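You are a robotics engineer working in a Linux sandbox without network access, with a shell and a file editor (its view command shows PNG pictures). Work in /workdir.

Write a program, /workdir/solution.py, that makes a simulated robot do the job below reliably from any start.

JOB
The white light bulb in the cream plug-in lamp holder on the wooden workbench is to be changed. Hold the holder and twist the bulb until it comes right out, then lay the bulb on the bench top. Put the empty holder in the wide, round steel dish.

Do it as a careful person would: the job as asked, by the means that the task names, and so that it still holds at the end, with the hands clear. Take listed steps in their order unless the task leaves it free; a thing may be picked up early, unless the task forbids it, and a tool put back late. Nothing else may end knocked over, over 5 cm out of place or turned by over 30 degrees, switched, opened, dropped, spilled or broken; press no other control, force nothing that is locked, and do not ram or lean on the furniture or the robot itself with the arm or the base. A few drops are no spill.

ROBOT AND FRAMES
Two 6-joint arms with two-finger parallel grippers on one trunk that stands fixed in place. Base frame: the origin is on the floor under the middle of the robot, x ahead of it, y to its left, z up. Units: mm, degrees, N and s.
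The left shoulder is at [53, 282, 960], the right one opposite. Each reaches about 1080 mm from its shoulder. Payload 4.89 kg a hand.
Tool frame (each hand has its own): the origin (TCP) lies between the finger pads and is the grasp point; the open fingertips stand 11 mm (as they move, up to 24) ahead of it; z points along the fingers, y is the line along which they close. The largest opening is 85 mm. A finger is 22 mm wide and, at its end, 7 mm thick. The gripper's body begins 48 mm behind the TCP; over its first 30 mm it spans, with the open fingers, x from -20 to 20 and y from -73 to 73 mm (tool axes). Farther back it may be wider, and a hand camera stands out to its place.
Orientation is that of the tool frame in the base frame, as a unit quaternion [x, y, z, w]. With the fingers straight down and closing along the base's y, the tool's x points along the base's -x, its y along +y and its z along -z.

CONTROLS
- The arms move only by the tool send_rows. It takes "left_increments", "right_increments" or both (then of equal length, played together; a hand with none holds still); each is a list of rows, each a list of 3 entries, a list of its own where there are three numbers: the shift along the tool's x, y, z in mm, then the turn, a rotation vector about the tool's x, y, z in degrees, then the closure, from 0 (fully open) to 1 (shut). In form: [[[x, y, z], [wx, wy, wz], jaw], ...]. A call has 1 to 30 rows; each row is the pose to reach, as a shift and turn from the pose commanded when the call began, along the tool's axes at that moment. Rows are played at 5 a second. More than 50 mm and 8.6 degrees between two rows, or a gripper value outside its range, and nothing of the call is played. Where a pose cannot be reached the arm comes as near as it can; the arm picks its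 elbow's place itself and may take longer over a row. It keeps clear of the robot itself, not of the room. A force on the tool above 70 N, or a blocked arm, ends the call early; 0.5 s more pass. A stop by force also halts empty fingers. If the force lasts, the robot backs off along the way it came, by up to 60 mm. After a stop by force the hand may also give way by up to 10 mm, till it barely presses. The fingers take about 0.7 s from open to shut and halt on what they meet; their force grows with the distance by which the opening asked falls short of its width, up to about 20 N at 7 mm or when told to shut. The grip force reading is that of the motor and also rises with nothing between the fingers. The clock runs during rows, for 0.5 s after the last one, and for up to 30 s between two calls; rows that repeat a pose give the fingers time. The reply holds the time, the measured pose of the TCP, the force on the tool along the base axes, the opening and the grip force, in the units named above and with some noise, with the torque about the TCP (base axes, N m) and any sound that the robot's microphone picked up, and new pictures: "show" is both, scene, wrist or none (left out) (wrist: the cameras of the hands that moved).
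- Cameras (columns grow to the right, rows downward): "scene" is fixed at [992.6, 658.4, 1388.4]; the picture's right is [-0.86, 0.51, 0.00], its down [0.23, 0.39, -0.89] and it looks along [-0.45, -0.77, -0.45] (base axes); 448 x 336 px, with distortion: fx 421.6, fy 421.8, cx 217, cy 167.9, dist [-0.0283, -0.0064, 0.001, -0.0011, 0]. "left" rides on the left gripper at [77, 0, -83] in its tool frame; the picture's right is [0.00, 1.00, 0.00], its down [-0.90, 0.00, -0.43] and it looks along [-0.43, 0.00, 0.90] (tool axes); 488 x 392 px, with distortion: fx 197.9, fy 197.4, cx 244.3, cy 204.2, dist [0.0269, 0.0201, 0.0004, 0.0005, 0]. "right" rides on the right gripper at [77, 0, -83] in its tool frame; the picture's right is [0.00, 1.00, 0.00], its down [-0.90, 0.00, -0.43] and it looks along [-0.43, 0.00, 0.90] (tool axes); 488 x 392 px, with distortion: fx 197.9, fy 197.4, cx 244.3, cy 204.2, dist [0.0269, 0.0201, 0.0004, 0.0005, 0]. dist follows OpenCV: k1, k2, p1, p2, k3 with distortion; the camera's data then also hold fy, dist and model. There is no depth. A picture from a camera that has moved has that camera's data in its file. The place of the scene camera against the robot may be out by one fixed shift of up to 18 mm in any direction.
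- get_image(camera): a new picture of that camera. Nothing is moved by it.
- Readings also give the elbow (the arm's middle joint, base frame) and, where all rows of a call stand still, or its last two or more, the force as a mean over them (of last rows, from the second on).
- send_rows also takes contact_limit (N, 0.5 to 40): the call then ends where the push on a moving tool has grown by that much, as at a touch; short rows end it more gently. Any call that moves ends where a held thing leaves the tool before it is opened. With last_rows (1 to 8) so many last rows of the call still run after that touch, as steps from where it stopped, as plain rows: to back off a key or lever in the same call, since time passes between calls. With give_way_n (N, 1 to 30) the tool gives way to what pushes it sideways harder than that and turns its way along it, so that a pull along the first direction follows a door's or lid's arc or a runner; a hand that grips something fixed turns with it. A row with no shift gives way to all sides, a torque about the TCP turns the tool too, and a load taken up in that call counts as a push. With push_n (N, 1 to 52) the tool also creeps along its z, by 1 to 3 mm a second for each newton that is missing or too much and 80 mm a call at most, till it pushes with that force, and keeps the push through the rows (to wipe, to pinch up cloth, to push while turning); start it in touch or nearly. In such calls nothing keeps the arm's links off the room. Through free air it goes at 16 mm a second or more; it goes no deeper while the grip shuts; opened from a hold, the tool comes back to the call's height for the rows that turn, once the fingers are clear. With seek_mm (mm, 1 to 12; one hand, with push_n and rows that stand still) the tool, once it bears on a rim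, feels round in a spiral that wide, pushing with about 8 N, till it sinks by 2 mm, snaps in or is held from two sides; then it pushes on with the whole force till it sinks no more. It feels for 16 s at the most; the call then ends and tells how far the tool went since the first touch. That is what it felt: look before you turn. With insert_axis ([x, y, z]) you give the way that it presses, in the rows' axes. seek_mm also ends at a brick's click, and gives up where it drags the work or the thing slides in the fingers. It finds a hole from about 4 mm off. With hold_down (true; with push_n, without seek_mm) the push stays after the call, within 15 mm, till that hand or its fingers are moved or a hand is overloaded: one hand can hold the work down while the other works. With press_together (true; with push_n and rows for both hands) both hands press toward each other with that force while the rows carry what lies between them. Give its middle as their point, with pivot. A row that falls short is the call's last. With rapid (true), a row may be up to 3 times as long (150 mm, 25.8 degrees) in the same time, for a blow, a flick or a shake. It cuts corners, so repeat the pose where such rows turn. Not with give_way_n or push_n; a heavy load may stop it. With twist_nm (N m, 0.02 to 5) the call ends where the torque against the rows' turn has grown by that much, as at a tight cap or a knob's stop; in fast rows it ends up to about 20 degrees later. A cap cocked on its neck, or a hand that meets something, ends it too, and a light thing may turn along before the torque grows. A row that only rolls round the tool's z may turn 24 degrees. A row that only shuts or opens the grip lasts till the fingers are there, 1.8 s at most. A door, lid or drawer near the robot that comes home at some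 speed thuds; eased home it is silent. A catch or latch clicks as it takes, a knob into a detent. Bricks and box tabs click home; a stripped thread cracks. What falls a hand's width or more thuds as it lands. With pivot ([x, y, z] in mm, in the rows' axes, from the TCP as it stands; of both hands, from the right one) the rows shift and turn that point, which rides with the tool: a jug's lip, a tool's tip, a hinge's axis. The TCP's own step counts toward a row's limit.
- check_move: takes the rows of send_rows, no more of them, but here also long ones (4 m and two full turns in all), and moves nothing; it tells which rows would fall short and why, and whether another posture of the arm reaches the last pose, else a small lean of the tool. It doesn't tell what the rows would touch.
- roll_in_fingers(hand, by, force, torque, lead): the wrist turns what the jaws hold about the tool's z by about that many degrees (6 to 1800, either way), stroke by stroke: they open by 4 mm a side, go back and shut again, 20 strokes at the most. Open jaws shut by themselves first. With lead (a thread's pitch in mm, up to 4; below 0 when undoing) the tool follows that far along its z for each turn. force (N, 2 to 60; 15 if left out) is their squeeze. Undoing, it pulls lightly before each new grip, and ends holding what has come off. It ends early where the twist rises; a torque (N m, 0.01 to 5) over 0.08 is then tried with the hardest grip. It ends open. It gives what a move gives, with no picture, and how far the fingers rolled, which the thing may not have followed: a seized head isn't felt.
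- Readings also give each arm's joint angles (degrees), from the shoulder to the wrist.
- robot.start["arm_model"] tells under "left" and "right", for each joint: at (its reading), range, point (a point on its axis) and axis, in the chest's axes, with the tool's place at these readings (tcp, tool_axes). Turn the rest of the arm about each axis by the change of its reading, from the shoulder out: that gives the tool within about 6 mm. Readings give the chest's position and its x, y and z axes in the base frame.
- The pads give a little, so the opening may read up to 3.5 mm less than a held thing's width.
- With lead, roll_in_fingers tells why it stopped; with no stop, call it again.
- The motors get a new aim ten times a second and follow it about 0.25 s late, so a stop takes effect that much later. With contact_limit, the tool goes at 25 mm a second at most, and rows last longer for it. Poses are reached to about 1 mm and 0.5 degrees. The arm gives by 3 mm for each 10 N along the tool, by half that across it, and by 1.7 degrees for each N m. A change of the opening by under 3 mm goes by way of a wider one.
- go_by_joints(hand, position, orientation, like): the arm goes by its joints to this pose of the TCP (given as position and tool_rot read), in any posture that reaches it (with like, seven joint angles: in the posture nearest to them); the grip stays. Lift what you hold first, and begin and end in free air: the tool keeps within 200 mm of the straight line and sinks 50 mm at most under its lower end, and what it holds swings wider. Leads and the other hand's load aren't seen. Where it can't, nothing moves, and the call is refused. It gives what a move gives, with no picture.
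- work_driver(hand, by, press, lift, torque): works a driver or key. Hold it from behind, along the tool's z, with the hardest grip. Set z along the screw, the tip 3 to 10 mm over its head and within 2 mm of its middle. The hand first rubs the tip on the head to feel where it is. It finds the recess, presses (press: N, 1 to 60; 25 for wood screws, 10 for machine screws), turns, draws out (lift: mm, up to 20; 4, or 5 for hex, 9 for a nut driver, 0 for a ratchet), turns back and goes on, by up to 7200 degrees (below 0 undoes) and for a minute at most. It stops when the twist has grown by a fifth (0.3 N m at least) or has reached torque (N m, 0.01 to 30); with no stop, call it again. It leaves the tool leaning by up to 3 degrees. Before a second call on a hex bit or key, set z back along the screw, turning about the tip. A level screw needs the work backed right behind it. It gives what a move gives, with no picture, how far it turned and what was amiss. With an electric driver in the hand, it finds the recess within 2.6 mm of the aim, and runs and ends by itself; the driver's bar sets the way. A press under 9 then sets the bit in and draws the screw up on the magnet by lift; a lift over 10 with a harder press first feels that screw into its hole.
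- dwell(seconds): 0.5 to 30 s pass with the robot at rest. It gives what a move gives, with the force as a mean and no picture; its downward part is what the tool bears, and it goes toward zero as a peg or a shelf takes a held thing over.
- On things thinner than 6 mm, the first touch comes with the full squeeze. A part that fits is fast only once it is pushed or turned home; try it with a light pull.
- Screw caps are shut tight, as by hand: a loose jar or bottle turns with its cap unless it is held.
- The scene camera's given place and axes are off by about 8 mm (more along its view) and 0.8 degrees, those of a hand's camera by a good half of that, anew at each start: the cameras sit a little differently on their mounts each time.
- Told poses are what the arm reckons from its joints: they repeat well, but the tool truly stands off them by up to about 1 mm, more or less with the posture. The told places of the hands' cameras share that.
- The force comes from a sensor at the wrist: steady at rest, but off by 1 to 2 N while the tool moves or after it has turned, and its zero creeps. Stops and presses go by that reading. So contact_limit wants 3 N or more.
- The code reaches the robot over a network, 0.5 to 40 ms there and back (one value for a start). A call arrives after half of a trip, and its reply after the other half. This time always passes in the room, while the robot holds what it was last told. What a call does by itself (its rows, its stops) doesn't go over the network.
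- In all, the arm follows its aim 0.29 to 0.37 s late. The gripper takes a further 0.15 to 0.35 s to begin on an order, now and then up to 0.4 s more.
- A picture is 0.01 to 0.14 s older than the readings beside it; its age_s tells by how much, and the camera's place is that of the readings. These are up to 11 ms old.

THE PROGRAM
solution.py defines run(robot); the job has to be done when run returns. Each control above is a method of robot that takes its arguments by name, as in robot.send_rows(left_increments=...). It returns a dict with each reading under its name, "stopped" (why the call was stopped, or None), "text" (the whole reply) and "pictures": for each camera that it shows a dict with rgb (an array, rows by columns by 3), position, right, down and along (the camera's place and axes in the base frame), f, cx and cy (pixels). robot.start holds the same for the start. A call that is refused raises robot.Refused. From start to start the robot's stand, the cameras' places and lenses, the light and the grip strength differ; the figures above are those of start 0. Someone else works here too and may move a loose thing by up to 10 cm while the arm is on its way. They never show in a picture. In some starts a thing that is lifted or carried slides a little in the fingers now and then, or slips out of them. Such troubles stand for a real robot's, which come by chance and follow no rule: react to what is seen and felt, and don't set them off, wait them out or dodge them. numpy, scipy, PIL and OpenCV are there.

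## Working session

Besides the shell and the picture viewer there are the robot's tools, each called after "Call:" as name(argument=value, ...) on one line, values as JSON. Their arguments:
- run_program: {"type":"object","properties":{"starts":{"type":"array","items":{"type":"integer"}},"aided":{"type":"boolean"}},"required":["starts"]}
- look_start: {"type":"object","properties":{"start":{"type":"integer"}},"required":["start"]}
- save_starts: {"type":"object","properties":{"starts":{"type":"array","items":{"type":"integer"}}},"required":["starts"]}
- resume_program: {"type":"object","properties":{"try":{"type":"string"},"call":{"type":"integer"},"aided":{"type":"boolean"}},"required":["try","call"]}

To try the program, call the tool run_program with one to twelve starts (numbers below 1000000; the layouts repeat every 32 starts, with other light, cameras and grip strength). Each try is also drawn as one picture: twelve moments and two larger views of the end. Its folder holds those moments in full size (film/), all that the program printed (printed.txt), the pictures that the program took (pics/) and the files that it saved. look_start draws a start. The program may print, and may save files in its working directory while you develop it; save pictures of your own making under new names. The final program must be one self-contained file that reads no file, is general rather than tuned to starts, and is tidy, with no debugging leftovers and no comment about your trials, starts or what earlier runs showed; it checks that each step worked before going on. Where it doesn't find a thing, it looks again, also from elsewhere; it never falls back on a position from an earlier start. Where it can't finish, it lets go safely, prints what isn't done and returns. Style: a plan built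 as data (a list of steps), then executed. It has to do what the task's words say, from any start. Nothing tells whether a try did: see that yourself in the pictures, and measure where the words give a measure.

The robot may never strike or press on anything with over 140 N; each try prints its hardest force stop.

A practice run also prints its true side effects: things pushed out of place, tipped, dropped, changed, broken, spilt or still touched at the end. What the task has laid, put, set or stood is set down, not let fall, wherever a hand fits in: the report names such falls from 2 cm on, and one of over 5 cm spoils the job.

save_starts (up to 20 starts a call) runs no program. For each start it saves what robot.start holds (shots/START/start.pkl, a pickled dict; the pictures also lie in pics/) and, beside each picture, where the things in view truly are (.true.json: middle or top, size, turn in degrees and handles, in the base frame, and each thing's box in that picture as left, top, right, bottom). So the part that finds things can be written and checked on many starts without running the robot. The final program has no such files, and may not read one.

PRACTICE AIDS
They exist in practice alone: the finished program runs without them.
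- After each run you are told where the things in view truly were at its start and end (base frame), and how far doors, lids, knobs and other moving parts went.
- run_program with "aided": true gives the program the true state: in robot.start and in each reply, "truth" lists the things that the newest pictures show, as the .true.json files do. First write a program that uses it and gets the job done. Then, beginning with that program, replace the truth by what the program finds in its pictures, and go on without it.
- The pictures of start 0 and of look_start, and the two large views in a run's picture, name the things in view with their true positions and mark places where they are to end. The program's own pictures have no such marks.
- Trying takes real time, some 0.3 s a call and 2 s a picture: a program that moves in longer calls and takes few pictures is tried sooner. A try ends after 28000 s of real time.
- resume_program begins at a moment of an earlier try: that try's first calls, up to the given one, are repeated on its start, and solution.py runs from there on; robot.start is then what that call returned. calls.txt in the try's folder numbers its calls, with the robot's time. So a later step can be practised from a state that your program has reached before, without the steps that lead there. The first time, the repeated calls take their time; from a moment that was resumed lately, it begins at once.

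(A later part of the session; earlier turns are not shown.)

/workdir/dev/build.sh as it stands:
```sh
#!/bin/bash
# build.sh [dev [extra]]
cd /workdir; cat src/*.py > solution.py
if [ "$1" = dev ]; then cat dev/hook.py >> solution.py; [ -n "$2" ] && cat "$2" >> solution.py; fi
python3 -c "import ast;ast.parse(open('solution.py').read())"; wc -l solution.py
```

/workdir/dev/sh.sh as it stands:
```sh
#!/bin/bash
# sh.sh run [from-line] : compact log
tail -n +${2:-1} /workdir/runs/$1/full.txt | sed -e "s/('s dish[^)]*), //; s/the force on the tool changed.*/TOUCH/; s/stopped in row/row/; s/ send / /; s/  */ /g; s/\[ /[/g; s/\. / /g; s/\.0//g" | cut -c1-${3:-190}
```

```bash
cd /workdir; dev/sh.sh 024_start28 1 170 | sed -n '/STEP lay the bulb/,/STEP put the holder/p'; echo ======; dev/sh.sh 024_start25 1 170 | sed -n '/STEP lay the bulb/,/STEP put the holder/p'
```

```text
 116.8 STEP lay the bulb on the bench top bench 881
 119.8 #36 lay_bulb/make_way/travel left 7 [881 425.3 950.8] z [1 -6 -8.] w 32.5 q [-20 49 54 94 52 47.] F [-0.6, -0.2, -0.5] 
 119.8 PLAN plan_set_down 0.2s [816 196 911.]
 125.9 #37 lay_bulb/bring/travel right 26 [823.6 199.9 1006.8] z [3 7 -6.] w 59.2 q [23 58 46 144 54 -24.] F [-4.6, 1.1, 2.9] 
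 131.7 #38 lay_bulb/bring/travel right 26 [818.1 196.6 976.6] z [2 8 -6.] w 59.2 q [22 60 44 138 50 108.] F [-6.2, 6.6, 7.5] 
 133.6 #39 lay_bulb/bring/travel right 6 [815.1 195.6 971 ] z [1 8 -6.] w 59.2 q [22 60 44 136 49 133.] F [-6.5, 7.9, 6.8] 
 133.6 #40 PIC 15 lay_bulb/bring/measure_load right [('holder', [878, 408, 948], 55), ('t bulb', [818, 212, 955], 51)]
 133.6 FIT bulb m=0.68 at [819.4 210.9 956 ] az -100 sl 39 err [1.4 -1.1 1 ] shift 4
 133.6 PLAN plan_set_down 0.1s [814.3 195.6 913.7]
 136.9 #41 lay_bulb/set_down/lower/feel right 7 [816.6 204.8 944.4] z [1 8 -6.] w 59.2 q [22 63 43 138 50 134.] F [-0.3, -0.4, 0.3] 
 140.6 #42 lay_bulb/set_down/lower/feel right 25 [814.4 194.7 913.3] z [1 8 -6.] w 59.2 q [22 63 47 142 49 133.] F [0, 0.2, 1.1] row 16 (right hand): TOUCH
 142.5 #43 lay_bulb/set_down/release/set_fingers right 3 [814.3 195.8 913.1] z [1 8 -6.] w 77.5 q [22 63 47 143 50 134.] F [0.4, 0.2, -0.2] 
 145.5 #44 lay_bulb/set_down/release/feel right 12 [810.4 172.5 962.5] z [1 8 -6.] w 77.5 q [20 57 51 139 49 132.] F [0.2, 0.2, -0.4] 
 145.5 OK
 145.5 STEP see that the bulb lies there bench 881
 150.9 #45 check_bulb/find/close_look/travel right 23 [763.8 199.6 1046.8] z [5 -0 -9.] w 77.5 q [38 59 25 107 110 39.] F [2.3, -3.8, -6.3] 
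 150.9 #46 PIC 16 check_bulb/find/close_look right [('holder', [878, 408, 948], 55), ('t bulb', [816, 216, 905], 74)]
 153.5 #47 check_bulb/find/close_look/travel right 9 [773 165.4 1045.9] z [4 3 -9.] w 77.5 q [30 48 48 126 88 -4.] F [3.2, -5.2, -5.6] 
 153.5 #48 PIC 17 check_bulb/find/close_look right [('holder', [879, 408, 948], 55), ('t bulb', [816, 216, 905], 74)]
 153.5 SEARCH 2.2s bulb m=0.97 at [816.7 214.8 905.1] az -97 sl 15 err [0.7 -1.2 0.1] | bulb m=0.82 at [828 208.5 904.2] az -137 sl 17 err [12 -7.5 -0.8] | bulb m=0.77 at
 153.5 OK
 153.5 STEP put the holder in the dish bench 881
======
 111.4 STEP lay the bulb on the bench top bench 882.5
 114.7 #35 lay_bulb/make_way/travel left 7 [881.2 425.1 953.2] z [1 -6 -8.] w 32.4 q [-20 48 54 95 53 48.] F [-1.3, -1.1, 1.5] 
 114.7 PLAN plan_set_down 0.3s [816 196 912.5]
 120.9 #36 lay_bulb/bring/travel right 26 [824.3 197.7 1001.1] z [3 8 -6.] w 59.1 q [22 58 48 149 52 -23.] F [1.2, 1, -0.2] 
 126.7 #37 lay_bulb/bring/travel right 26 [816.8 196.2 977.7] z [2 8 -6.] w 59.1 q [22 60 45 138 50 108.] F [0.3, -1.7, -1.1] 
 128.6 #38 lay_bulb/bring/travel right 6 [815.7 195.7 972.3] z [1 8 -6.] w 59.1 q [22 60 44 137 49 134.] F [-0.1, -2.7, -1.2] 
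 128.6 INJECT drop b
 132.3 #39 PIC 14 lay_bulb/bring/measure_load right [('holder', [879, 409, 948], 60), ('t bulb', [797, 51, 905], 74)]
 132.3 TROUBLE
 132.3 STEP recover bench 882.5
 134.8 #40 dwel recover right 0 [815.7 195.7 972.3] z [1 8 -6.] w 0 q [22 60 44 137 49 134.] F [0.3, -3.3, -0.8] 
 137.7 #41 recover/get_free/back_off/feel right 11 [809.5 158.2 1004.2] z [1 8 -6.] w 0 q [20 54 51 136 48 132.] F [0, 0.2, -0.7] 
 143 #42 recover/get_free/make_way/travel right 23 [678.4 -400.5 1180.9] z [0 0 -10.] w 85.1 q [-11 16 67 82 90 -11.] F [-0.3, 1.5, 0.2] 
 143 OK
 143 STEP lay the bulb on the bench top bench 882.5
 148.1 #43 lay_bulb/find/close_look/travel right 22 [764.1 199.7 1045.6] z [5 -0 -9.] w 85.1 q [38 60 23 106 110 39.] F [-0.6, 0.6, 0.1] 
 148.1 #44 PIC 15 lay_bulb/find/close_look right [('holder', [879, 409, 948], 60), ('t bulb', [797, 51, 905], 74)]
 150.7 #45 lay_bulb/find/close_look/travel right 9 [772.8 165.1 1047.7] z [4 3 -9.] w 85.1 q [30 48 48 126 88 -4.] F [0.2, 2.4, 0.2] 
 150.7 #46 PIC 16 lay_bulb/find/close_look right [('holder', [879, 409, 948], 60), ('t bulb', [797, 51, 905], 74)]
 150.7 SEARCH 1.3s bulb m=18 at [795.8 50.7 908.9] az 90 sl 11 err [-1.2 -0.3 3.9] | bulb m=0.92 at [786.5 55.4 919.9] az 55 sl -25 err [-10.5 4.4 14.9] | bulb m=0.75 at 
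 150.7 PLAN plan_grasp 0.6s [795.7 69.8 912.8]
 155.6 #47 lay_bulb/fetch/pick_up/travel right 12 [794.1 53.3 1021.1] z [0 2 -10.] w 85.1 q [22 56 26 86 82 -68.] F [0.7, 3.7, 0.2] 
 155.6 #48 PIC 17 lay_bulb/fetch/pick_up/correct_aim/still_there right [('holder', [879, 409, 948], 60), ('t bulb', [797, 51, 905], 74)]
 155.6 FIT bulb m=0.68 at [799.5 52.8 903 ] az 98 sl 16 err [2.5 1.8 -2 ]
 155.6 FIT bulb m=0.67 at [799.5 52.8 903 ] az 98 sl 16 err [2.5 1.8 -2 ]
 155.6 TROUBLE
 155.6 STEP recover bench 882.5
 158.3 #49 dwel recover right 0 [794.1 53.4 1021.2] z [0 2 -10.] w 85.1 q [22 56 26 86 82 -68.] F [1.1, 3.3, 0.3] 
 161.2 #50 recover/get_free/back_off/feel right 11 [793.7 45.9 1069.9] z [0 2 -10.] w 85.1 q [21 58 14 76 82 -69.] F [-0.3, 0.6, -0.2] 
 165.5 #51 recover/get_free/make_way/travel right 18 [678.9 -399.8 1184.9] z [0 -0 -10.] w 85.1 q [-10 16 66 82 90 -10.] F [-0.9, -2.6, -0.3] 
 165.5 OK
 165.5 STEP lay the bulb on the bench top bench 882.5
 170 #52 lay_bulb/find/close_look/travel right 19 [791.1 19.1 1047.1] z [0 2 -10.] w 85.1 q [19 51 32 87 81 114.] F [-2.3, -4.4, -1.2] 
 170 #53 PIC 18 lay_bulb/find/close_look right [('holder', [879, 409, 949], 60), ('t bulb', [797, 51, 905], 74)]
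 175.9 #54 lay_bulb/find/close_look/travel right 25 [797.2 72.3 1057 ] z [1 1 -10.] w 85.1 q [24 55 24 89 88 -10.] F [-0.3, -1.5, -0.4] 
 175.9 #55 PIC 19 lay_bulb/find/close_look right [('holder', [879, 409, 948], 60), ('t bulb', [797, 51, 905], 74)]
 175.9 SEARCH 2.7s bulb m=0.80 at [797.1 49.8 911.1] az 102 sl 20 err [0.1 -1.2 6.1] | bulb m=0.68 at [794 49.6 921 ] az 92 sl -16 err [-3 -1.4 16 ] | bulb m=0.57 at [789
 175.9 PLAN plan_grasp 0.6s [793.2 67.7 917.7]
 182.6 #56 lay_bulb/fetch/pick_up/travel right 13 [791.4 50 1026.2] z [0 1 -10.] w 85.1 q [22 55 27 86 82 -80.] F [0, 0.7, 0.7] 
 182.6 #57 PIC 20 lay_bulb/fetch/pick_up/correct_aim/still_there right [('holder', [879, 409, 948], 60), ('t bulb', [797, 51, 905], 74)]
 182.6 FIT bulb m=0.70 at [798.9 53 903.3] az 98 sl 16 err [1.9 2 -1.7]
 182.6 FIT bulb m=0.70 at [798.9 53 903.3] az 98 sl 16 err [1.9 2 -1.7]
 182.6 TROUBLE
 182.6 STEP recover bench 882.5
 185.4 #58 dwel recover right 0 [791.4 50 1026.3] z [0 1 -10.] w 85.1 q [22 55 27 86 82 -80.] F [0, 0.4, 0.4] 
 188.2 #59 recover/get_free/back_off/feel right 11 [790 42.8 1076.4] z [0 1 -10.] w 85.1 q [21 58 14 76 82 -80.] F [0.1, -0.2, -0.5] 
 192.9 #60 recover/get_free/make_way/travel right 20 [679.6 -400.4 1181.1] z [-0 0 -10.] w 85.1 q [-11 16 66 81 90 -11.] F [-0.5, -2.6, -0.5] 
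 192.9 OK
 192.9 STEP lay the bulb on the bench top bench 882.5
 197.4 #61 lay_bulb/find/close_look/travel right 19 [792.1 18 1046.2] z [0 2 -10.] w 85.1 q [19 51 32 87 81 114.] F [-1.8, -5.2, -1.1] 
 197.4 #62 PIC 21 lay_bulb/find/close_look right [('holder', [879, 409, 949], 60), ('t bulb', [797, 51, 905], 74)]
 203.3 #63 lay_bulb/find/close_look/travel right 25 [796.6 71.9 1056.6] z [1 1 -10.] w 85.1 q [24 56 23 88 88 -10.] F [-0.5, -1.8, -0.8] 
 203.3 #64 PIC 22 lay_bulb/find/close_look right [('holder', [879, 409, 948], 60), ('t bulb', [797, 51, 905], 74)]
 203.3 SEARCH 4.2s bulb m=0.80 at [796.8 49.8 911.4] az 101 sl 18 err [-0.2 -1.2 6.4] | bulb m=0.55 at [789 65.2 936.3] az 30 sl -76 err [-8 14.2 31.3] | bulb m=0.55 at [
 203.3 PLAN plan_grasp 0.5s [793.2 68 917.5]
 209.7 #65 lay_bulb/fetch/pick_up/travel right 13 [791.8 50.4 1026.7] z [0 2 -10.] w 85.1 q [22 55 27 86 82 -78.] F [0.4, -0.5, 0.2] 
 209.7 #66 PIC 23 lay_bulb/fetch/pick_up/correct_aim/still_there right [('holder', [879, 409, 948], 60), ('t bulb', [797, 51, 905], 74)]
 209.7 FIT bulb m=0.70 at [799 52.9 903.3] az 98 sl 16 err [2 1.9 -1.7]
 209.7 FIT bulb m=0.70 at [799 52.9 903.3] az 98 sl 16 err [2 1.9 -1.7]
 213.8 #67 lay_bulb/fetch/pick_up/feel right 16 [795.4 64.7 952.6] z [0 2 -10.] w 85.1 q [22 57 35 96 82 -78.] F [-0.1, -0.2, 0.2] 
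 213.8 #68 PIC 24 lay_bulb/fetch/pick_up/correct_aim/still_there right [('holder', [879, 409, 948], 60), ('t bulb', [797, 51, 905], 74)]
 213.8 FIT bulb m=0.65 at [798.1 52 905 ] az 99 sl 19 err [1.1 1 0 ]
 213.8 FIT bulb m=0.65 at [798.1 51.9 905.1] az 99 sl 19 err [1.1 0.9 0.1]
 216.8 #69 lay_bulb/fetch/pick_up/close_on/feel right 10 [795.1 70.4 911.7] z [0 2 -10.] w 85.1 q [23 58 38 101 82 -77.] F [0.1, -0.2, 0.3] 
 219.3 #70 lay_bulb/fetch/pick_up/close_on/set_fingers right 3 [795.5 70.6 914 ] z [0 2 -10.] w 59.6 q [23 58 38 101 82 -77.] F [-1, -0.9, 4.1] 
 221 #71 lay_bulb/fetch/pick_up right 5 [795.5 70.4 947.5] z [0 2 -10.] w 59.6 q [23 57 34 96 82 -77.] F [0, -0.1, -0.9] 
 221 #72 PIC 25 lay_bulb/fetch/pick_up/measure_load right [('holder', [879, 409, 948], 60), ('t bulb', [798, 50, 939], 74)]
 221 FIT bulb m=0.57 at [798.5 51.8 938.3] az 97 sl 20 err [0.5 1.8 -0.7] shift 2
 221 PLAN plan_set_down 0.1s [815.3 212 915 ]
 225 #73 lay_bulb/bring/travel right 11 [814.7 212.6 974.8] z [2 4 -9.] w 59.6 q [28 64 28 117 75 -28.] F [0, -1, -0.6] 
 225 #74 PIC 26 lay_bulb/bring/measure_load right [('holder', [879, 409, 948], 60), ('t bulb', [806, 200, 959], 53)]
 225 FIT bulb m=0.54 at [806.9 200.6 959.2] az 56 sl 41 err [0.9 0.6 0.2] shift 1
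 225 PLAN plan_set_down 0.1s [815.5 211.7 915.4]
 228.4 #75 lay_bulb/set_down/lower/feel right 8 [811.1 203.8 945.7] z [3 4 -9.] w 59.1 q [28 62 35 123 75 -28.] F [-0.2, 0.4, 0] 
 232.2 #76 lay_bulb/set_down/lower/feel right 25 [815.7 212.8 912.8] z [3 4 -9.] w 59.1 q [28 65 34 125 75 -28.] F [0.9, 0.3, 1.3] row 17 (right hand): TOUCH
 233.9 #77 lay_bulb/set_down/release/set_fingers right 3 [815.7 212.7 912.8] z [3 4 -9.] w 77.5 q [28 65 34 125 75 -28.] F [0.4, -0.3, -0.3] 
 237 #78 lay_bulb/set_down/release/feel right 12 [808.9 199.8 966.4] z [3 4 -9.] w 77.5 q [28 60 35 122 75 -29.] F [-0.1, 0.5, -0.1] 
 237 OK
 237 STEP see that the bulb lies there bench 882.5
 239.9 #79 check_bulb/find/close_look/travel right 11 [764.3 203.8 1047.1] z [5 1 -9.] w 77.5 q [37 55 34 116 103 24.] F [-1.3, -1.7, -0.2] 
 239.9 #80 PIC 27 check_bulb/find/close_look right [('holder', [879, 409, 948], 60), ('t bulb', [806, 196, 905], 74)]
 242 #81 check_bulb/find/close_look/travel right 6 [773.3 182.9 1047.4] z [4 3 -9.] w 77.5 q [31 50 44 124 88 -3.] F [-1.3, -0.4, -0.2] 
 242 #82 PIC 28 check_bulb/find/close_look right [('holder', [879, 409, 948], 60), ('t bulb', [806, 196, 905], 74)]
 242 SEARCH 2.1s bulb m=0.90 at [807.2 195.4 906 ] az 59 sl 18 err [1.2 -0.6 1 ] | bulb m=0.78 at [833.2 218.3 906 ] az -156 sl 18 err [27.2 22.3 1 ] | bulb m=0.66 at [80
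 242 OK
 242 STEP put the holder in the dish bench 882.5
```

```bash
cd /workdir; dev/sh.sh 024_start28 1 190 | sed -n '/STEP put the holder/,$p' | grep -v "^ *[0-9.]* FIT"
```

```text
 153.5 STEP put the holder in the dish bench 881
 153.5 PLAN plan_set_down 0.4s None
 161.1 #49 put_holder_in_dish/hand_over/make_way/travel right 21 [681.8 -400.4 1180 ] z [-0 -0 -10.] w 85.2 q [-11 16 66 82 90 -11.] F [3.8, -3.5, -3.6] 
 161.1 PLAN plan_hand_over 0.1s [866.2 158.9 965.8]
 165.7 #50 put_holder_in_dish/hand_over/bring/travel left 19 [866 159 966.6] z [0 -7 -7.] w 32.5 q [-3 48 59 107 45 -3.] F [-2.6, 2.6, -0.3] 
 165.7 #51 PIC 18 put_holder_in_dish/hand_over/bring/measure_load left [('holder', [855, 149, 958], 91), ('t bulb', [816, 216, 905], 74)]
 170.7 #52 put_holder_in_dish/hand_over/travel right 19 [792.4 101.8 1008.4] z [4 6 -6.] w 61.2 q [20 44 73 161 63 42.] F [0.6, -4.3, -3.4] 
 170.7 #53 PIC 19 put_holder_in_dish/hand_over/measure_load left [('holder', [855, 150, 958], 91), ('t bulb', [816, 216, 905], 74)]
 170.7 #54 PIC 20 put_holder_in_dish/hand_over/measure_load right [('holder', [855, 150, 958], 91), ('t bulb', [816, 216, 905], 74)]
 175.9 #55 put_holder_in_dish/hand_over/close_on/feel right 16 [822.2 145.7 960.2] z [4 6 -6.] w 61.2 q [22 53 63 161 65 44.] F [-0.8, 0, 0.7] 
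 177.8 #56 put_holder_in_dish/hand_over/close_on/set_fingers right 3 [822.1 145.9 960.7] z [4 6 -6.] w 39.5 q [22 53 62 161 64 44.] F [-0.6, 0.6, 1] 
 179.4 #57 put_holder_in_dish/hand_over/set_fingers left 3 [866.1 159.1 966.4] z [0 -7 -7.] w 54.8 q [-3 48 59 107 45 -3.] F [-2.9, 3.2, 0.2] 
 182.7 #58 put_holder_in_dish/hand_over/back_off/feel left 13 [863.6 201.9 1008.7] z [0 -7 -7.] w 54.8 q [-6 45 57 99 45 -7.] F [0.3, -0.8, 0] 
 185.8 #59 put_holder_in_dish/hand_over/make_way/travel left 12 [680.1 399.9 1181.4] z [0 0 -10.] w 85.2 q [-11 16 66 82 90 -11.] F [1.5, 0.1, -0.5] 
 185.8 PLAN plan_set_down 2.1s [851.7 -194.5 929.4]
 185.8 INJECT drop h
 195.2 #60 put_holder_in_dish/bring/travel right 20 [853.4 -194.5 988.9] z [2 -0 -10.] w 0 q [7 43 56 108 93 17.] F [2.5, 0.5, -0.5] 
 195.2 TROUBLE
 195.2 STEP recover bench 881
 197.7 #61 dwel recover right 0 [853.4 -194.3 988.9] z [2 -0 -10.] w 0 q [7 43 56 108 93 17.] F [2.5, 1, -0.6] 
 200.5 #62 recover/get_free/back_off/feel right 11 [845.2 -192.8 1037.9] z [2 -0 -10.] w 0 q [8 41 52 102 93 17.] F [-0.1, -0.4, -0.5] 
 203.4 #63 recover/get_free/make_way/travel right 11 [678.8 -399.4 1181.3] z [-0 0 -10.] w 84.8 q [-11 16 66 82 90 -10.] F [0.9, -0.5, 0.6] 
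 203.4 OK
 203.4 STEP see that the bulb lies there bench 881
 206.3 #64 check_bulb/find/close_look/travel left 11 [836.3 180 1052.6] z [0 0 -10.] w 85.2 q [8 47 36 83 90 -27.] F [0.8, 1.2, -0.2] 
 206.3 #65 PIC 21 check_bulb/find/close_look left [('holder', [875, 226, 898], 84), ('t bulb', [753, 295, 905], 74)]
 209.9 #66 check_bulb/find/close_look/travel left 14 [836.7 212.1 1052.9] z [0 0 -10.] w 85.2 q [5 45 39 85 90 40.] F [1.6, -1.3, -0.1] 
 209.9 #67 PIC 22 check_bulb/find/close_look left [('holder', [875, 226, 898], 84), ('t bulb', [753, 295, 905], 74)]
 209.9 SEARCH 1.9s bulb m=0.98 at [753 295.1 906.6] az 180 sl 17 err [-0 0.1 1.6] | bulb m=0.86 at [749.5 288.6 919.3] az 154 sl -26 err [-3.5 -6.4 14.3] | bulb m=0.69 at [736.2 312.7 907.3]
 209.9 OK
 209.9 STEP put the holder in the dish bench 881
 214.8 #68 put_holder_in_dish/find/close_look/travel right 12 [881.6 -198.4 1055 ] z [1 -1 -10.] w 84.8 q [8 50 33 91 97 42.] F [-0.5, 0.3, -0.4] 
 214.8 #69 PIC 23 put_holder_in_dish/find/close_look right [('holder', [875, 226, 898], 84), ('t bulb', [753, 295, 905], 74)]
 218.4 #70 put_holder_in_dish/find/close_look/travel right 14 [882 -200 1055.2] z [1 1 -10.] w 84.8 q [4 47 39 94 85 -30.] F [1.6, -2, 0.2] 
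 218.4 #71 PIC 24 put_holder_in_dish/find/close_look right [('holder', [875, 226, 898], 84), ('t bulb', [753, 295, 905], 74)]
 218.4 SEARCH 3.1s holder m=0.48 at [923.8 -319.2 919.2] az -179 sl -13 err [48.8 -545.2 21.2] | holder m=0.45 at [801.9 -360.5 907.4] az 176 sl -9 err [-73.1 -586.5 9.4] | holder m=0.45 at 
 223.4 #72 put_holder_in_dish/find/places_to_look/overview/travel left 8 [801.6 70 1155.7] z [2 -0 -10.] w 85.2 q [17 44 29 83 93 16.] F [1.7, -0.2, -0.6] 
 223.4 #73 PIC 25 put_holder_in_dish/find/places_to_look/overview left [('holder', [875, 226, 898], 84), ('t bulb', [753, 295, 905], 74)]
 226.1 #74 put_holder_in_dish/find/places_to_look/overview/travel left 9 [840.8 300.7 1155.3] z [2 -0 -10.] w 85.2 q [-1 37 42 89 90 -1.] F [1.2, -0.2, 0] 
 226.1 #75 PIC 26 put_holder_in_dish/find/places_to_look/overview left [('holder', [875, 226, 898], 84), ('t bulb', [753, 295, 905], 74)]
 228.5 #76 put_holder_in_dish/find/places_to_look/make_way/travel left 8 [679.6 399.2 1181 ] z [0 0 -10.] w 85.2 q [-10 16 66 82 90 -10.] F [1.8, -0.1, 0.1] 
 228.5 SEARCH 2.3s holder m=0.72 at [873.8 226.4 897.6] az 170 sl 5 err [-1.2 0.4 -0.4] | holder m=0.48 at [869.1 -5.8 903.2] az -88 sl 19 err [-5.9 -231.8 5.2] | holder m=0.46 at [974.2 51.
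 233.5 #77 put_holder_in_dish/find/close_look/travel left 11 [872.3 226 1055.6] z [1 -1 -10.] w 85.2 q [3 44 44 96 85 -32.] F [0.4, 1.4, 0] 
 233.5 #78 PIC 27 put_holder_in_dish/find/close_look left [('holder', [875, 226, 898], 84), ('t bulb', [753, 295, 905], 74)]
 237.2 #79 put_holder_in_dish/find/close_look/travel left 14 [871.9 226.8 1055.3] z [1 1 -10.] w 85.2 q [6 46 40 94 96 40.] F [2.1, -1.4, -0.5] 
 237.2 #80 PIC 28 put_holder_in_dish/find/close_look left [('holder', [875, 226, 898], 84), ('t bulb', [753, 295, 905], 74)]
 237.2 SEARCH 1.4s holder m=0.69 at [873.9 226.7 899 ] az 171 sl 5 err [-1.1 0.7 1 ] | holder m=0.42 at [853.2 66.4 904.6] az 4 sl 6 err [-21.8 -159.6 6.6] | holder m=0.41 at [854.1 77.5 917
 241.7 #81 put_holder_in_dish/fetch/pick_up/make_way/travel left 11 [679.5 399.9 1180.1] z [0 -0 -10.] w 85.2 q [-11 16 66 82 90 -11.] F [1.7, -0.2, 0.1] 
 241.7 PLAN plan_grasp 0.7s None
 245.4 #82 put_holder_in_dish/fetch/pick_up/make_way/travel right 12 [679.7 -398.7 1181.2] z [0 -0 -10.] w 84.8 q [-10 16 66 82 90 -10.] F [1, -0.1, 0.7] 
 245.4 PLAN plan_grasp 0.5s [883.6 225.1 908.2]
 249.1 #83 put_holder_in_dish/fetch/pick_up/travel left 12 [880.7 225.4 1017.8] z [0 -0 -10.] w 53.2 q [4 53 31 85 90 -5.] F [1.5, 0.4, 0.3] 
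 249.1 #84 PIC 29 put_holder_in_dish/fetch/pick_up/correct_aim/still_there left [('holder', [875, 226, 898], 84), ('t bulb', [753, 295, 905], 74)]
 253 #85 put_holder_in_dish/fetch/pick_up/feel left 15 [883.2 226 952.1] z [0 -0 -10.] w 53.2 q [4 53 40 94 90 -5.] F [-0.3, -0.2, 0.8] 
 253 #86 PIC 30 put_holder_in_dish/fetch/pick_up/correct_aim/still_there left [('holder', [875, 226, 898], 84), ('t bulb', [753, 295, 905], 74)]
 256 #87 put_holder_in_dish/fetch/pick_up/close_on/feel left 10 [884.4 225 906.7] z [0 -0 -10.] w 53.2 q [4 54 45 100 90 -5.] F [0.2, -0.4, -0.2] 
 257.8 #88 put_holder_in_dish/fetch/pick_up/close_on/set_fingers left 3 [884.4 225.2 906.8] z [0 -0 -10.] w 32 q [4 54 44 100 90 -5.] F [-0.1, 0.2, -0.2] 
 259.5 #89 put_holder_in_dish/fetch/pick_up left 5 [884.3 225 942.6] z [0 -0 -10.] w 32 q [4 54 41 95 90 -5.] F [-0.1, 0, -1] 
 259.5 #90 PIC 31 put_holder_in_dish/fetch/pick_up/measure_load left [('holder', [874, 226, 934], 84), ('t bulb', [753, 295, 905], 74)]
 259.5 PLAN plan_set_down 0.4s None
 259.5 PLAN plan_hand_over 0.2s [863.8 157.2 963.1]
 263.5 #91 put_holder_in_dish/hand_over/bring/travel left 10 [863 157.1 963.2] z [1 -7 -7.] w 32 q [-3 45 66 118 45 3.] F [-0.6, -1.3, -1.2] 
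 263.5 #92 PIC 32 put_holder_in_dish/hand_over/bring/measure_load left [('holder', [854, 149, 957], 90), ('t bulb', [753, 295, 905], 74)]
 268.6 #93 put_holder_in_dish/hand_over/travel right 19 [791.5 100.8 1005.6] z [4 6 -6.] w 60.8 q [20 44 73 161 62 41.] F [-2.3, -0.9, 0.4] 
 268.6 #94 PIC 33 put_holder_in_dish/hand_over/measure_load left [('holder', [854, 149, 956], 90), ('t bulb', [753, 295, 905], 74)]
 268.6 #95 PIC 34 put_holder_in_dish/hand_over/measure_load right [('holder', [854, 149, 956], 90), ('t bulb', [753, 295, 905], 74)]
 273.9 #96 put_holder_in_dish/hand_over/close_on/feel right 16 [821.7 145.3 958.5] z [4 6 -6.] w 60.8 q [22 53 63 161 64 43.] F [-0.3, 0.4, 0.4] 
 275.7 #97 put_holder_in_dish/hand_over/close_on/set_fingers right 3 [821.4 145.7 959 ] z [4 6 -6.] w 39.5 q [22 53 63 161 64 43.] F [-0.7, 0.4, 0.5] 
 277.6 #98 put_holder_in_dish/hand_over/set_fingers left 3 [863 157.1 962.7] z [1 -7 -7.] w 53.5 q [-3 45 66 118 45 3.] F [-0.4, -0.8, -0.5] 
 280.9 #99 put_holder_in_dish/hand_over/back_off/feel left 13 [856.3 198.4 1005.6] z [1 -7 -7.] w 53.5 q [-6 41 65 111 45 -2.] F [0.1, -0.4, -0.5] 
 283.9 #100 put_holder_in_dish/hand_over/make_way/travel left 12 [679.6 400.8 1180.6] z [0 0 -10.] w 85.2 q [-11 16 66 82 90 -11.] F [1.3, 0.2, -0.3] 
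 283.9 PLAN plan_set_down 1.1s [851.6 -194.5 929.2]
 289.7 #101 put_holder_in_dish/bring/travel right 20 [852.5 -193.8 989 ] z [2 -0 -10.] w 39.5 q [8 43 56 109 93 17.] F [2.3, 1.2, -1.4] 
 289.7 #102 PIC 35 put_holder_in_dish/bring/measure_load right [('holder', [883, -199, 976], 75), ('t bulb', [753, 295, 905], 74)]
 289.7 #103 PIC 36 put_holder_in_dish/still_there right [('holder', [883, -199, 976], 75), ('t bulb', [753, 295, 905], 74)]
 292.6 #104 put_holder_in_dish/lower/feel right 7 [851.4 -194.9 960 ] z [2 -0 -10.] w 39.5 q [7 43 60 113 93 17.] F [0.2, -0.3, 0.2] 
 296.3 #105 put_holder_in_dish/lower/feel right 24 [851.3 -194.5 927.2] z [2 -0 -10.] w 39.5 q [7 45 62 117 93 17.] F [0.1, 0, 0.1] row 16 (right hand): TOUCH
 298 #106 put_holder_in_dish/release/set_fingers right 3 [851.4 -194.6 927.2] z [2 -0 -10.] w 57.5 q [7 45 62 117 93 17.] F [-0.2, 0.1, 0.1] 
 301 #107 put_holder_in_dish/release/feel right 12 [846.2 -194 982.5] z [2 -0 -10.] w 57.5 q [8 42 59 110 93 17.] F [0.4, -0.2, -0.6] 
 302.9 #108 put_holder_in_dish/dish_shows_holder/close_look/travel right 6 [880.3 -199.4 1054.7] z [1 -1 -10.] w 57.5 q [8 50 34 91 97 42.] F [-0.6, 1.8, -0.8] 
 302.9 #109 PIC 37 put_holder_in_dish/dish_shows_holder/close_look right [('holder', [881, -199, 912], 84), ('t bulb', [753, 295, 905], 74)]
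 306.6 #110 put_holder_in_dish/dish_shows_holder/close_look/travel right 14 [879.8 -199.2 1055.6] z [1 1 -10.] w 57.5 q [4 46 40 95 85 -30.] F [1.8, -1.8, 0.2] 
 306.6 #111 PIC 38 put_holder_in_dish/dish_shows_holder/close_look right [('holder', [881, -199, 912], 84), ('t bulb', [753, 295, 905], 74)]
 306.6 SEARCH 2s holder m=0.71 at [880.5 -199.6 912.7] az 169 sl 5 err [-0.5 -0.6 0.7] | holder m=0.50 at [863.1 -199.6 912.9] az -10 sl -8 err [-17.9 -0.6 0.9] | holder m=0.34 at [861.1 -19
 306.6 OK
 306.6 STEP take the hands clear bench 881
 311.9 #112 withdraw/make_way/travel right 12 [679.5 -399.4 1181.3] z [0 0 -10.] w 85.2 q [-11 16 66 82 90 -10.] F [1.2, 0, 0.3] 
 311.9 OK
```

```bash
cd /workdir; dev/sh.sh 024_start24 1 170 | sed -n '/INJECT/,/STEP put the holder/p' | head -30; echo =====; dev/sh.sh 024_start24 1 170 | sed -n '/STEP take the lamp/,/STEP twist/p' | grep -v FIT | sed -n 8,24p;  echo ======; dev/sh.sh 024_start29 1 170 | sed -n '/INJECT/,/STEP twist/p' | grep -v "FIT\|recover"
```

```text
 180.3 INJECT drop b
 185 #62 lay_bulb/set_down/lower/feel right 24 [816.1 207.3 938 ] z [1 8 -6.] w 57 q [22 63 43 139 50 134.] F [0.1, 0.4, 1.1] row 3 (right hand): TOUCH
 186.5 #63 lay_bulb/set_down/lower/tip_down right 15 [814.9 200.9 937.8] z [1 8 -6.] w 57 q [22 62 45 140 49 134.] F [-0.4, -1.1, 3.3] row 5 (right hand): TOUCH
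 188 #64 lay_bulb/set_down/lower/tip_down right 15 [813.2 196.8 937.7] z [1 8 -6.] w 57 q [22 62 46 141 49 134.] F [0.8, -2.1, 4.8] row 5 (right hand): TOUCH
 189.3 #65 lay_bulb/set_down/lower/tip_down right 15 [812.6 194.2 937.9] z [1 8 -6.] w 57 q [22 61 48 142 49 134.] F [-1.3, 0.6, 1.8] row 4 (right hand): TOUCH
 189.3 PLAN plan_set_down 0.5s [866.4 243.3 907.5]
 195.5 #66 lay_bulb/set_down/travel right 26 [855.2 234.1 966.2] z [5 5 -7.] w 56.3 q [29 67 31 140 76 22.] F [8.4, 0.3, -1.2] 
 197.6 #67 lay_bulb/set_down/travel right 7 [867.1 243.2 967.1] z [5 5 -7.] w 54.7 q [30 71 24 139 84 -7.] F [11.1, -0.7, -0.8] 
 199.8 #68 lay_bulb/set_down/lower/feel right 8 [872.6 249.1 940.9] z [5 5 -7.] w 54.7 q [31 74 21 140 83 -7.] F [-1, -0.7, 4.5] 
 203.9 #69 lay_bulb/set_down/lower/feel right 26 [865 242.4 904.5] z [5 5 -7.] w 54.1 q [30 73 29 147 83 -7.] F [-0.5, 0.6, 0] row 18 (right hand): TOUCH
 205.5 #70 lay_bulb/set_down/release/set_fingers right 3 [865.1 242.5 904.6] z [5 5 -7.] w 72.3 q [31 73 29 146 84 -7.] F [0.2, -0.1, -0.1] 
 208.6 #71 lay_bulb/set_down/release/feel right 12 [850.3 228.9 955.2] z [5 5 -7.] w 72.3 q [30 65 36 146 83 -7.] F [-0.2, 0.3, -0.6] 
 208.6 OK
 208.6 STEP see that the bulb lies there bench 879.5
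 210.3 #72 check_bulb/find/close_look/travel right 5 [819.4 212.7 1044.9] z [4 3 -9.] w 72.3 q [32 65 16 111 88 -3.] F [-0.8, -0.2, 0.7] 
 210.3 #73 PIC 22 check_bulb/find/close_look right [('holder', [879, 409, 946], 60), ('t bulb', [896, 268, 905], 74)]
 210.3 SEARCH 1s bulb m=0.91 at [899.4 263.2 907.1] az -154 sl 20 err [3.4 -4.8 2.1] | bulb m=0.72 at [878.6 271.9 907.8] az -82 sl 25 err [-17.4 3.9 2.8] | bulb m=0.68 a
 210.3 OK
 210.3 STEP put the holder in the dish bench 879.5
=====
 33.3 PLAN plan_grasp 1.8s [921.2 145.5 910.7]
 38.9 #14 take_lamp/pick_up/travel left 18 [912.1 176.1 1016 ] z [1 -3 -10.] w 53.1 q [3 55 30 91 74 95.] F [-7.8, -3.4, 0.7] 
 38.9 #15 PIC 6 take_lamp/pick_up/correct_aim/still_there left [('holder', [923, 133, 901], 77), ('t bulb', [924, 60, 918], 77)]
 42.8 #16 take_lamp/pick_up/feel left 14 [916.6 157.8 956.7] z [1 -3 -10.] w 53.1 q [4 57 35 99 74 97.] F [-0.2, 1.1, 0.3] 
 42.8 #17 PIC 7 take_lamp/pick_up/correct_aim/still_there left [('holder', [923, 133, 901], 77), ('t bulb', [924, 60, 918], 77)]
 46.1 #18 take_lamp/pick_up/close_on/feel left 11 [920.2 145.9 910.5] z [1 -3 -10.] w 53.1 q [5 59 38 104 75 98.] F [-0.1, -0.2, 0] 
 47.9 #19 take_lamp/pick_up/close_on/set_fingers left 3 [920.2 145.9 910.8] z [1 -3 -10.] w 32.3 q [5 59 38 104 74 98.] F [0, 0.1, 2.1] 
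 50 #20 take_lamp/pick_up left 5 [919.8 146 945.8] z [1 -3 -10.] w 0 q [5 58 34 99 74 98.] F [-1, -0.5, -0.5] row 5 (left hand): the held thing left the tool; the command
 50 TROUBLE
 50 STEP recover bench 879.5
 52.5 #21 dwel recover right 0 [680 -400.1 1179.5] z [-0 -0 -10.] w 85.1 q [-11 16 66 82 90 -10.] F [-0.3, 0.2, -0.9] 
 55.4 #22 recover/get_free/back_off/feel left 11 [915.4 160.3 993.8] z [1 -3 -10.] w 0 q [4 56 31 94 74 97.] F [0.1, -0.5, -0.4] 
 59.6 #23 recover/get_free/make_way/travel left 18 [680.2 399.4 1178.9] z [0 -0 -10.] w 84.8 q [-11 16 66 82 90 -11.] F [7.5, 2.9, -0.2] 
 59.6 OK
 59.6 STEP take the lamp by its holder bench 879.5
 63.5 #24 take_lamp/find/close_look/travel left 16 [900.8 56.4 1050.7] z [3 -2 -9.] w 84.8 q [13 53 32 104 83 -21.] F [11.2, 5.3, -0.9] 
 63.5 #25 PIC 8 take_lamp/find/close_look left [('holder', [919, 132, 901], 77), ('t bulb', [918, 59, 918], 77)]
======
 53 INJECT drop l
 56.6 #23 PIC 9 twist_bulb_out/bring/measure_load left [('holder', [895, 288, 901], 85), ('t bulb', [871, 218, 908], 85)]
 56.6 TROUBLE
 66.6 OK
 66.6 STEP take the lamp by its holder bench 881.5
 70.3 #27 take_lamp/find/close_look/travel left 11 [867.8 215.8 1053.1] z [0 0 -10.] w 85.3 q [5 52 26 79 90 -30.] F [-3.1, 4.2, 0.5] 
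 70.3 #28 PIC 10 take_lamp/find/close_look left [('holder', [895, 288, 901], 85), ('t bulb', [871, 218, 908], 85)]
 73.9 #29 take_lamp/find/close_look/travel left 14 [866.7 247.6 1053.4] z [0 -0 -10.] w 85.3 q [3 50 31 81 90 38.] F [-1.5, 0.9, -0.3] 
 73.9 #30 PIC 11 take_lamp/find/close_look left [('holder', [895, 288, 901], 85), ('t bulb', [871, 218, 908], 85)]
 73.9 SEARCH 2.8s lamp m=0.86 at [897.3 288.7 901.3] az -109 sl 5 err [2.3 0.7 0.3] | lamp m=0.43 at [990.3 79.8 920 ] az -177 sl 3 err [95.3 -208.2 19 ] | lamp m=0.42 at
 73.9 PLAN plan_grasp 0.6s [900.5 299.7 910.3]
 79.3 #31 take_lamp/pick_up/travel left 8 [898.5 316.7 1018.5] z [0 -2 -10.] w 53.2 q [-5 52 32 84 81 66.] F [-0.5, -0.7, 0] 
 79.3 #32 PIC 12 take_lamp/pick_up/correct_aim/still_there left [('holder', [895, 288, 901], 85), ('t bulb', [871, 218, 908], 85)]
 83 #33 take_lamp/pick_up/feel left 14 [899.1 308.3 956.6] z [0 -2 -10.] w 53.2 q [-4 53 41 93 81 67.] F [-0.2, 0.4, -0.9] 
 83 #34 PIC 13 take_lamp/pick_up/correct_aim/still_there left [('holder', [895, 288, 901], 85), ('t bulb', [871, 218, 908], 85)]
 86 #35 take_lamp/pick_up/close_on/feel left 11 [899.8 301.9 919.5] z [0 -2 -10.] w 53.2 q [-4 53 45 99 81 67.] F [0.1, -0.5, 0.7] row 11 (left hand): TOUCH
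 88.4 #36 take_lamp/pick_up/close_on/back_off/feel left 9 [899.3 308.3 958.6] z [0 -2 -10.] w 53.2 q [-4 52 42 94 81 67.] F [-0.4, -0.4, 0.2] 
 88.4 TROUBLE
 97.1 OK
 97.1 STEP take the lamp by its holder bench 881.5
 100 #40 take_lamp/find/close_look/travel left 11 [866.7 201.2 1056.4] z [1 -1 -10.] w 85.3 q [4 44 45 97 85 -30.] F [-3.1, 4.6, -0.3] 
 100 #41 PIC 14 take_lamp/find/close_look left [('holder', [895, 289, 901], 85), ('t bulb', [871, 218, 908], 85)]
 103.6 #42 take_lamp/find/close_look/travel left 14 [865 201.5 1056.3] z [1 1 -10.] w 85.3 q [8 46 40 94 97 42.] F [-0.2, 1.4, 0.1] 
 103.6 #43 PIC 15 take_lamp/find/close_look left [('holder', [895, 289, 901], 85), ('t bulb', [871, 218, 908], 85)]
 103.6 SEARCH 2.6s lamp m=0.93 at [897.1 286.6 901.5] az -110 sl 8 err [2.1 -2.4 0.5] | lamp m=0.54 at [873.5 52.8 917.6] az 11 sl 13 err [-21.5 -236.2 16.6] | lamp m=0.5
 103.6 PLAN plan_grasp 0.6s [900.5 296.7 910.1]
 109.1 #44 take_lamp/pick_up/travel left 8 [899.1 306.8 1019.1] z [0 -1 -10.] w 41.6 q [-3 54 29 83 85 67.] F [-0.6, -0.2, 0.2] 
 109.1 #45 PIC 16 take_lamp/pick_up/correct_aim/still_there left [('holder', [895, 289, 901], 85), ('t bulb', [871, 218, 908], 85)]
 112.9 #46 take_lamp/pick_up/feel left 14 [899.7 304 957.8] z [0 -1 -10.] w 41.6 q [-3 53 39 93 85 68.] F [0.6, 0.2, -0.4] 
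 112.9 #47 PIC 17 take_lamp/pick_up/correct_aim/still_there left [('holder', [895, 289, 901], 85), ('t bulb', [871, 218, 908], 85)]
 116 #48 take_lamp/pick_up/close_on/feel left 11 [899.8 299.4 916.8] z [0 -1 -10.] w 41.6 q [-2 54 44 98 85 68.] F [-0.2, -0.8, 0.1] row 11 (left hand): TOUCH
 118.4 #49 take_lamp/pick_up/close_on/back_off/feel left 9 [898.9 303.5 957 ] z [0 -1 -10.] w 41.6 q [-3 53 40 93 85 68.] F [0.2, 0.1, -0.3] 
 118.4 TROUBLE
 127.1 OK
 127.1 STEP take the lamp by its holder bench 881.5
 130 #53 take_lamp/find/close_look/travel left 11 [865 201.2 1055.3] z [1 -1 -10.] w 85.3 q [4 44 45 97 85 -30.] F [-2.7, 4.2, 0.1] 
 130 #54 PIC 18 take_lamp/find/close_look left [('holder', [895, 289, 901], 85), ('t bulb', [871, 218, 908], 85)]
 133.6 #55 take_lamp/find/close_look/travel left 14 [865.7 201.9 1056.2] z [1 1 -10.] w 85.3 q [8 46 40 93 97 42.] F [-2.3, 1.1, -0.1] 
 133.6 #56 PIC 19 take_lamp/find/close_look left [('holder', [895, 289, 901], 85), ('t bulb', [871, 218, 908], 85)]
 133.6 SEARCH 2.4s lamp m=0.93 at [897 287 901.2] az -110 sl 7 err [2 -2 0.2] | lamp m=0.54 at [873.3 52.9 918 ] az 11 sl 12 err [-21.7 -236.1 17 ] | lamp m=0.51 at [948.
 133.6 PLAN plan_grasp 0.5s [897.8 290.5 910.8]
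 139.1 #57 take_lamp/pick_up/travel left 9 [899.2 306.9 1019.2] z [-0 -2 -10.] w 41.6 q [-4 55 26 80 81 66.] F [-0.5, -0.4, 0.3] 
 139.1 #58 PIC 20 take_lamp/pick_up/correct_aim/still_there left [('holder', [895, 289, 901], 85), ('t bulb', [871, 218, 908], 85)]
 142.8 #59 take_lamp/pick_up/feel left 14 [898.1 300.7 957.6] z [-0 -2 -10.] w 41.6 q [-4 54 37 90 81 67.] F [0, 0.1, -0.1] 
 142.8 #60 PIC 21 take_lamp/pick_up/correct_aim/still_there left [('holder', [895, 289, 901], 85), ('t bulb', [871, 218, 908], 85)]
 145.9 #61 take_lamp/pick_up/close_on/feel left 11 [897.4 293.1 910.4] z [-0 -2 -10.] w 41.6 q [-3 54 44 97 81 68.] F [0.4, -0.2, 0.5] 
 147.5 #62 take_lamp/pick_up/close_on/set_fingers left 3 [897.4 293.1 910.6] z [-0 -2 -10.] w 32.3 q [-3 54 44 97 81 68.] F [0.6, -0.1, 0.6] 
 149.1 #63 take_lamp/pick_up left 5 [897.1 293 946.5] z [-0 -2 -10.] w 32.3 q [-3 54 40 92 81 68.] F [0.4, -0.4, -0.9] 
 149.1 #64 PIC 22 take_lamp/pick_up/measure_load left [('holder', [896, 288, 937], 85), ('t bulb', [871, 218, 944], 85)]
 149.1 OK
 149.1 STEP twist the bulb right out bench 881.5
```

```bash
cd /workdir; dev/build.sh; cp solution.py dev/solution_clean_v2.py; python3 -m pyflakes solution.py 2>&1 | head; grep -n "truth\|open(\|pickle\|_p(" solution.py; awk 'length>120' solution.py
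```

```text
1542 solution.py
python3.13: No module named pyflakes
```

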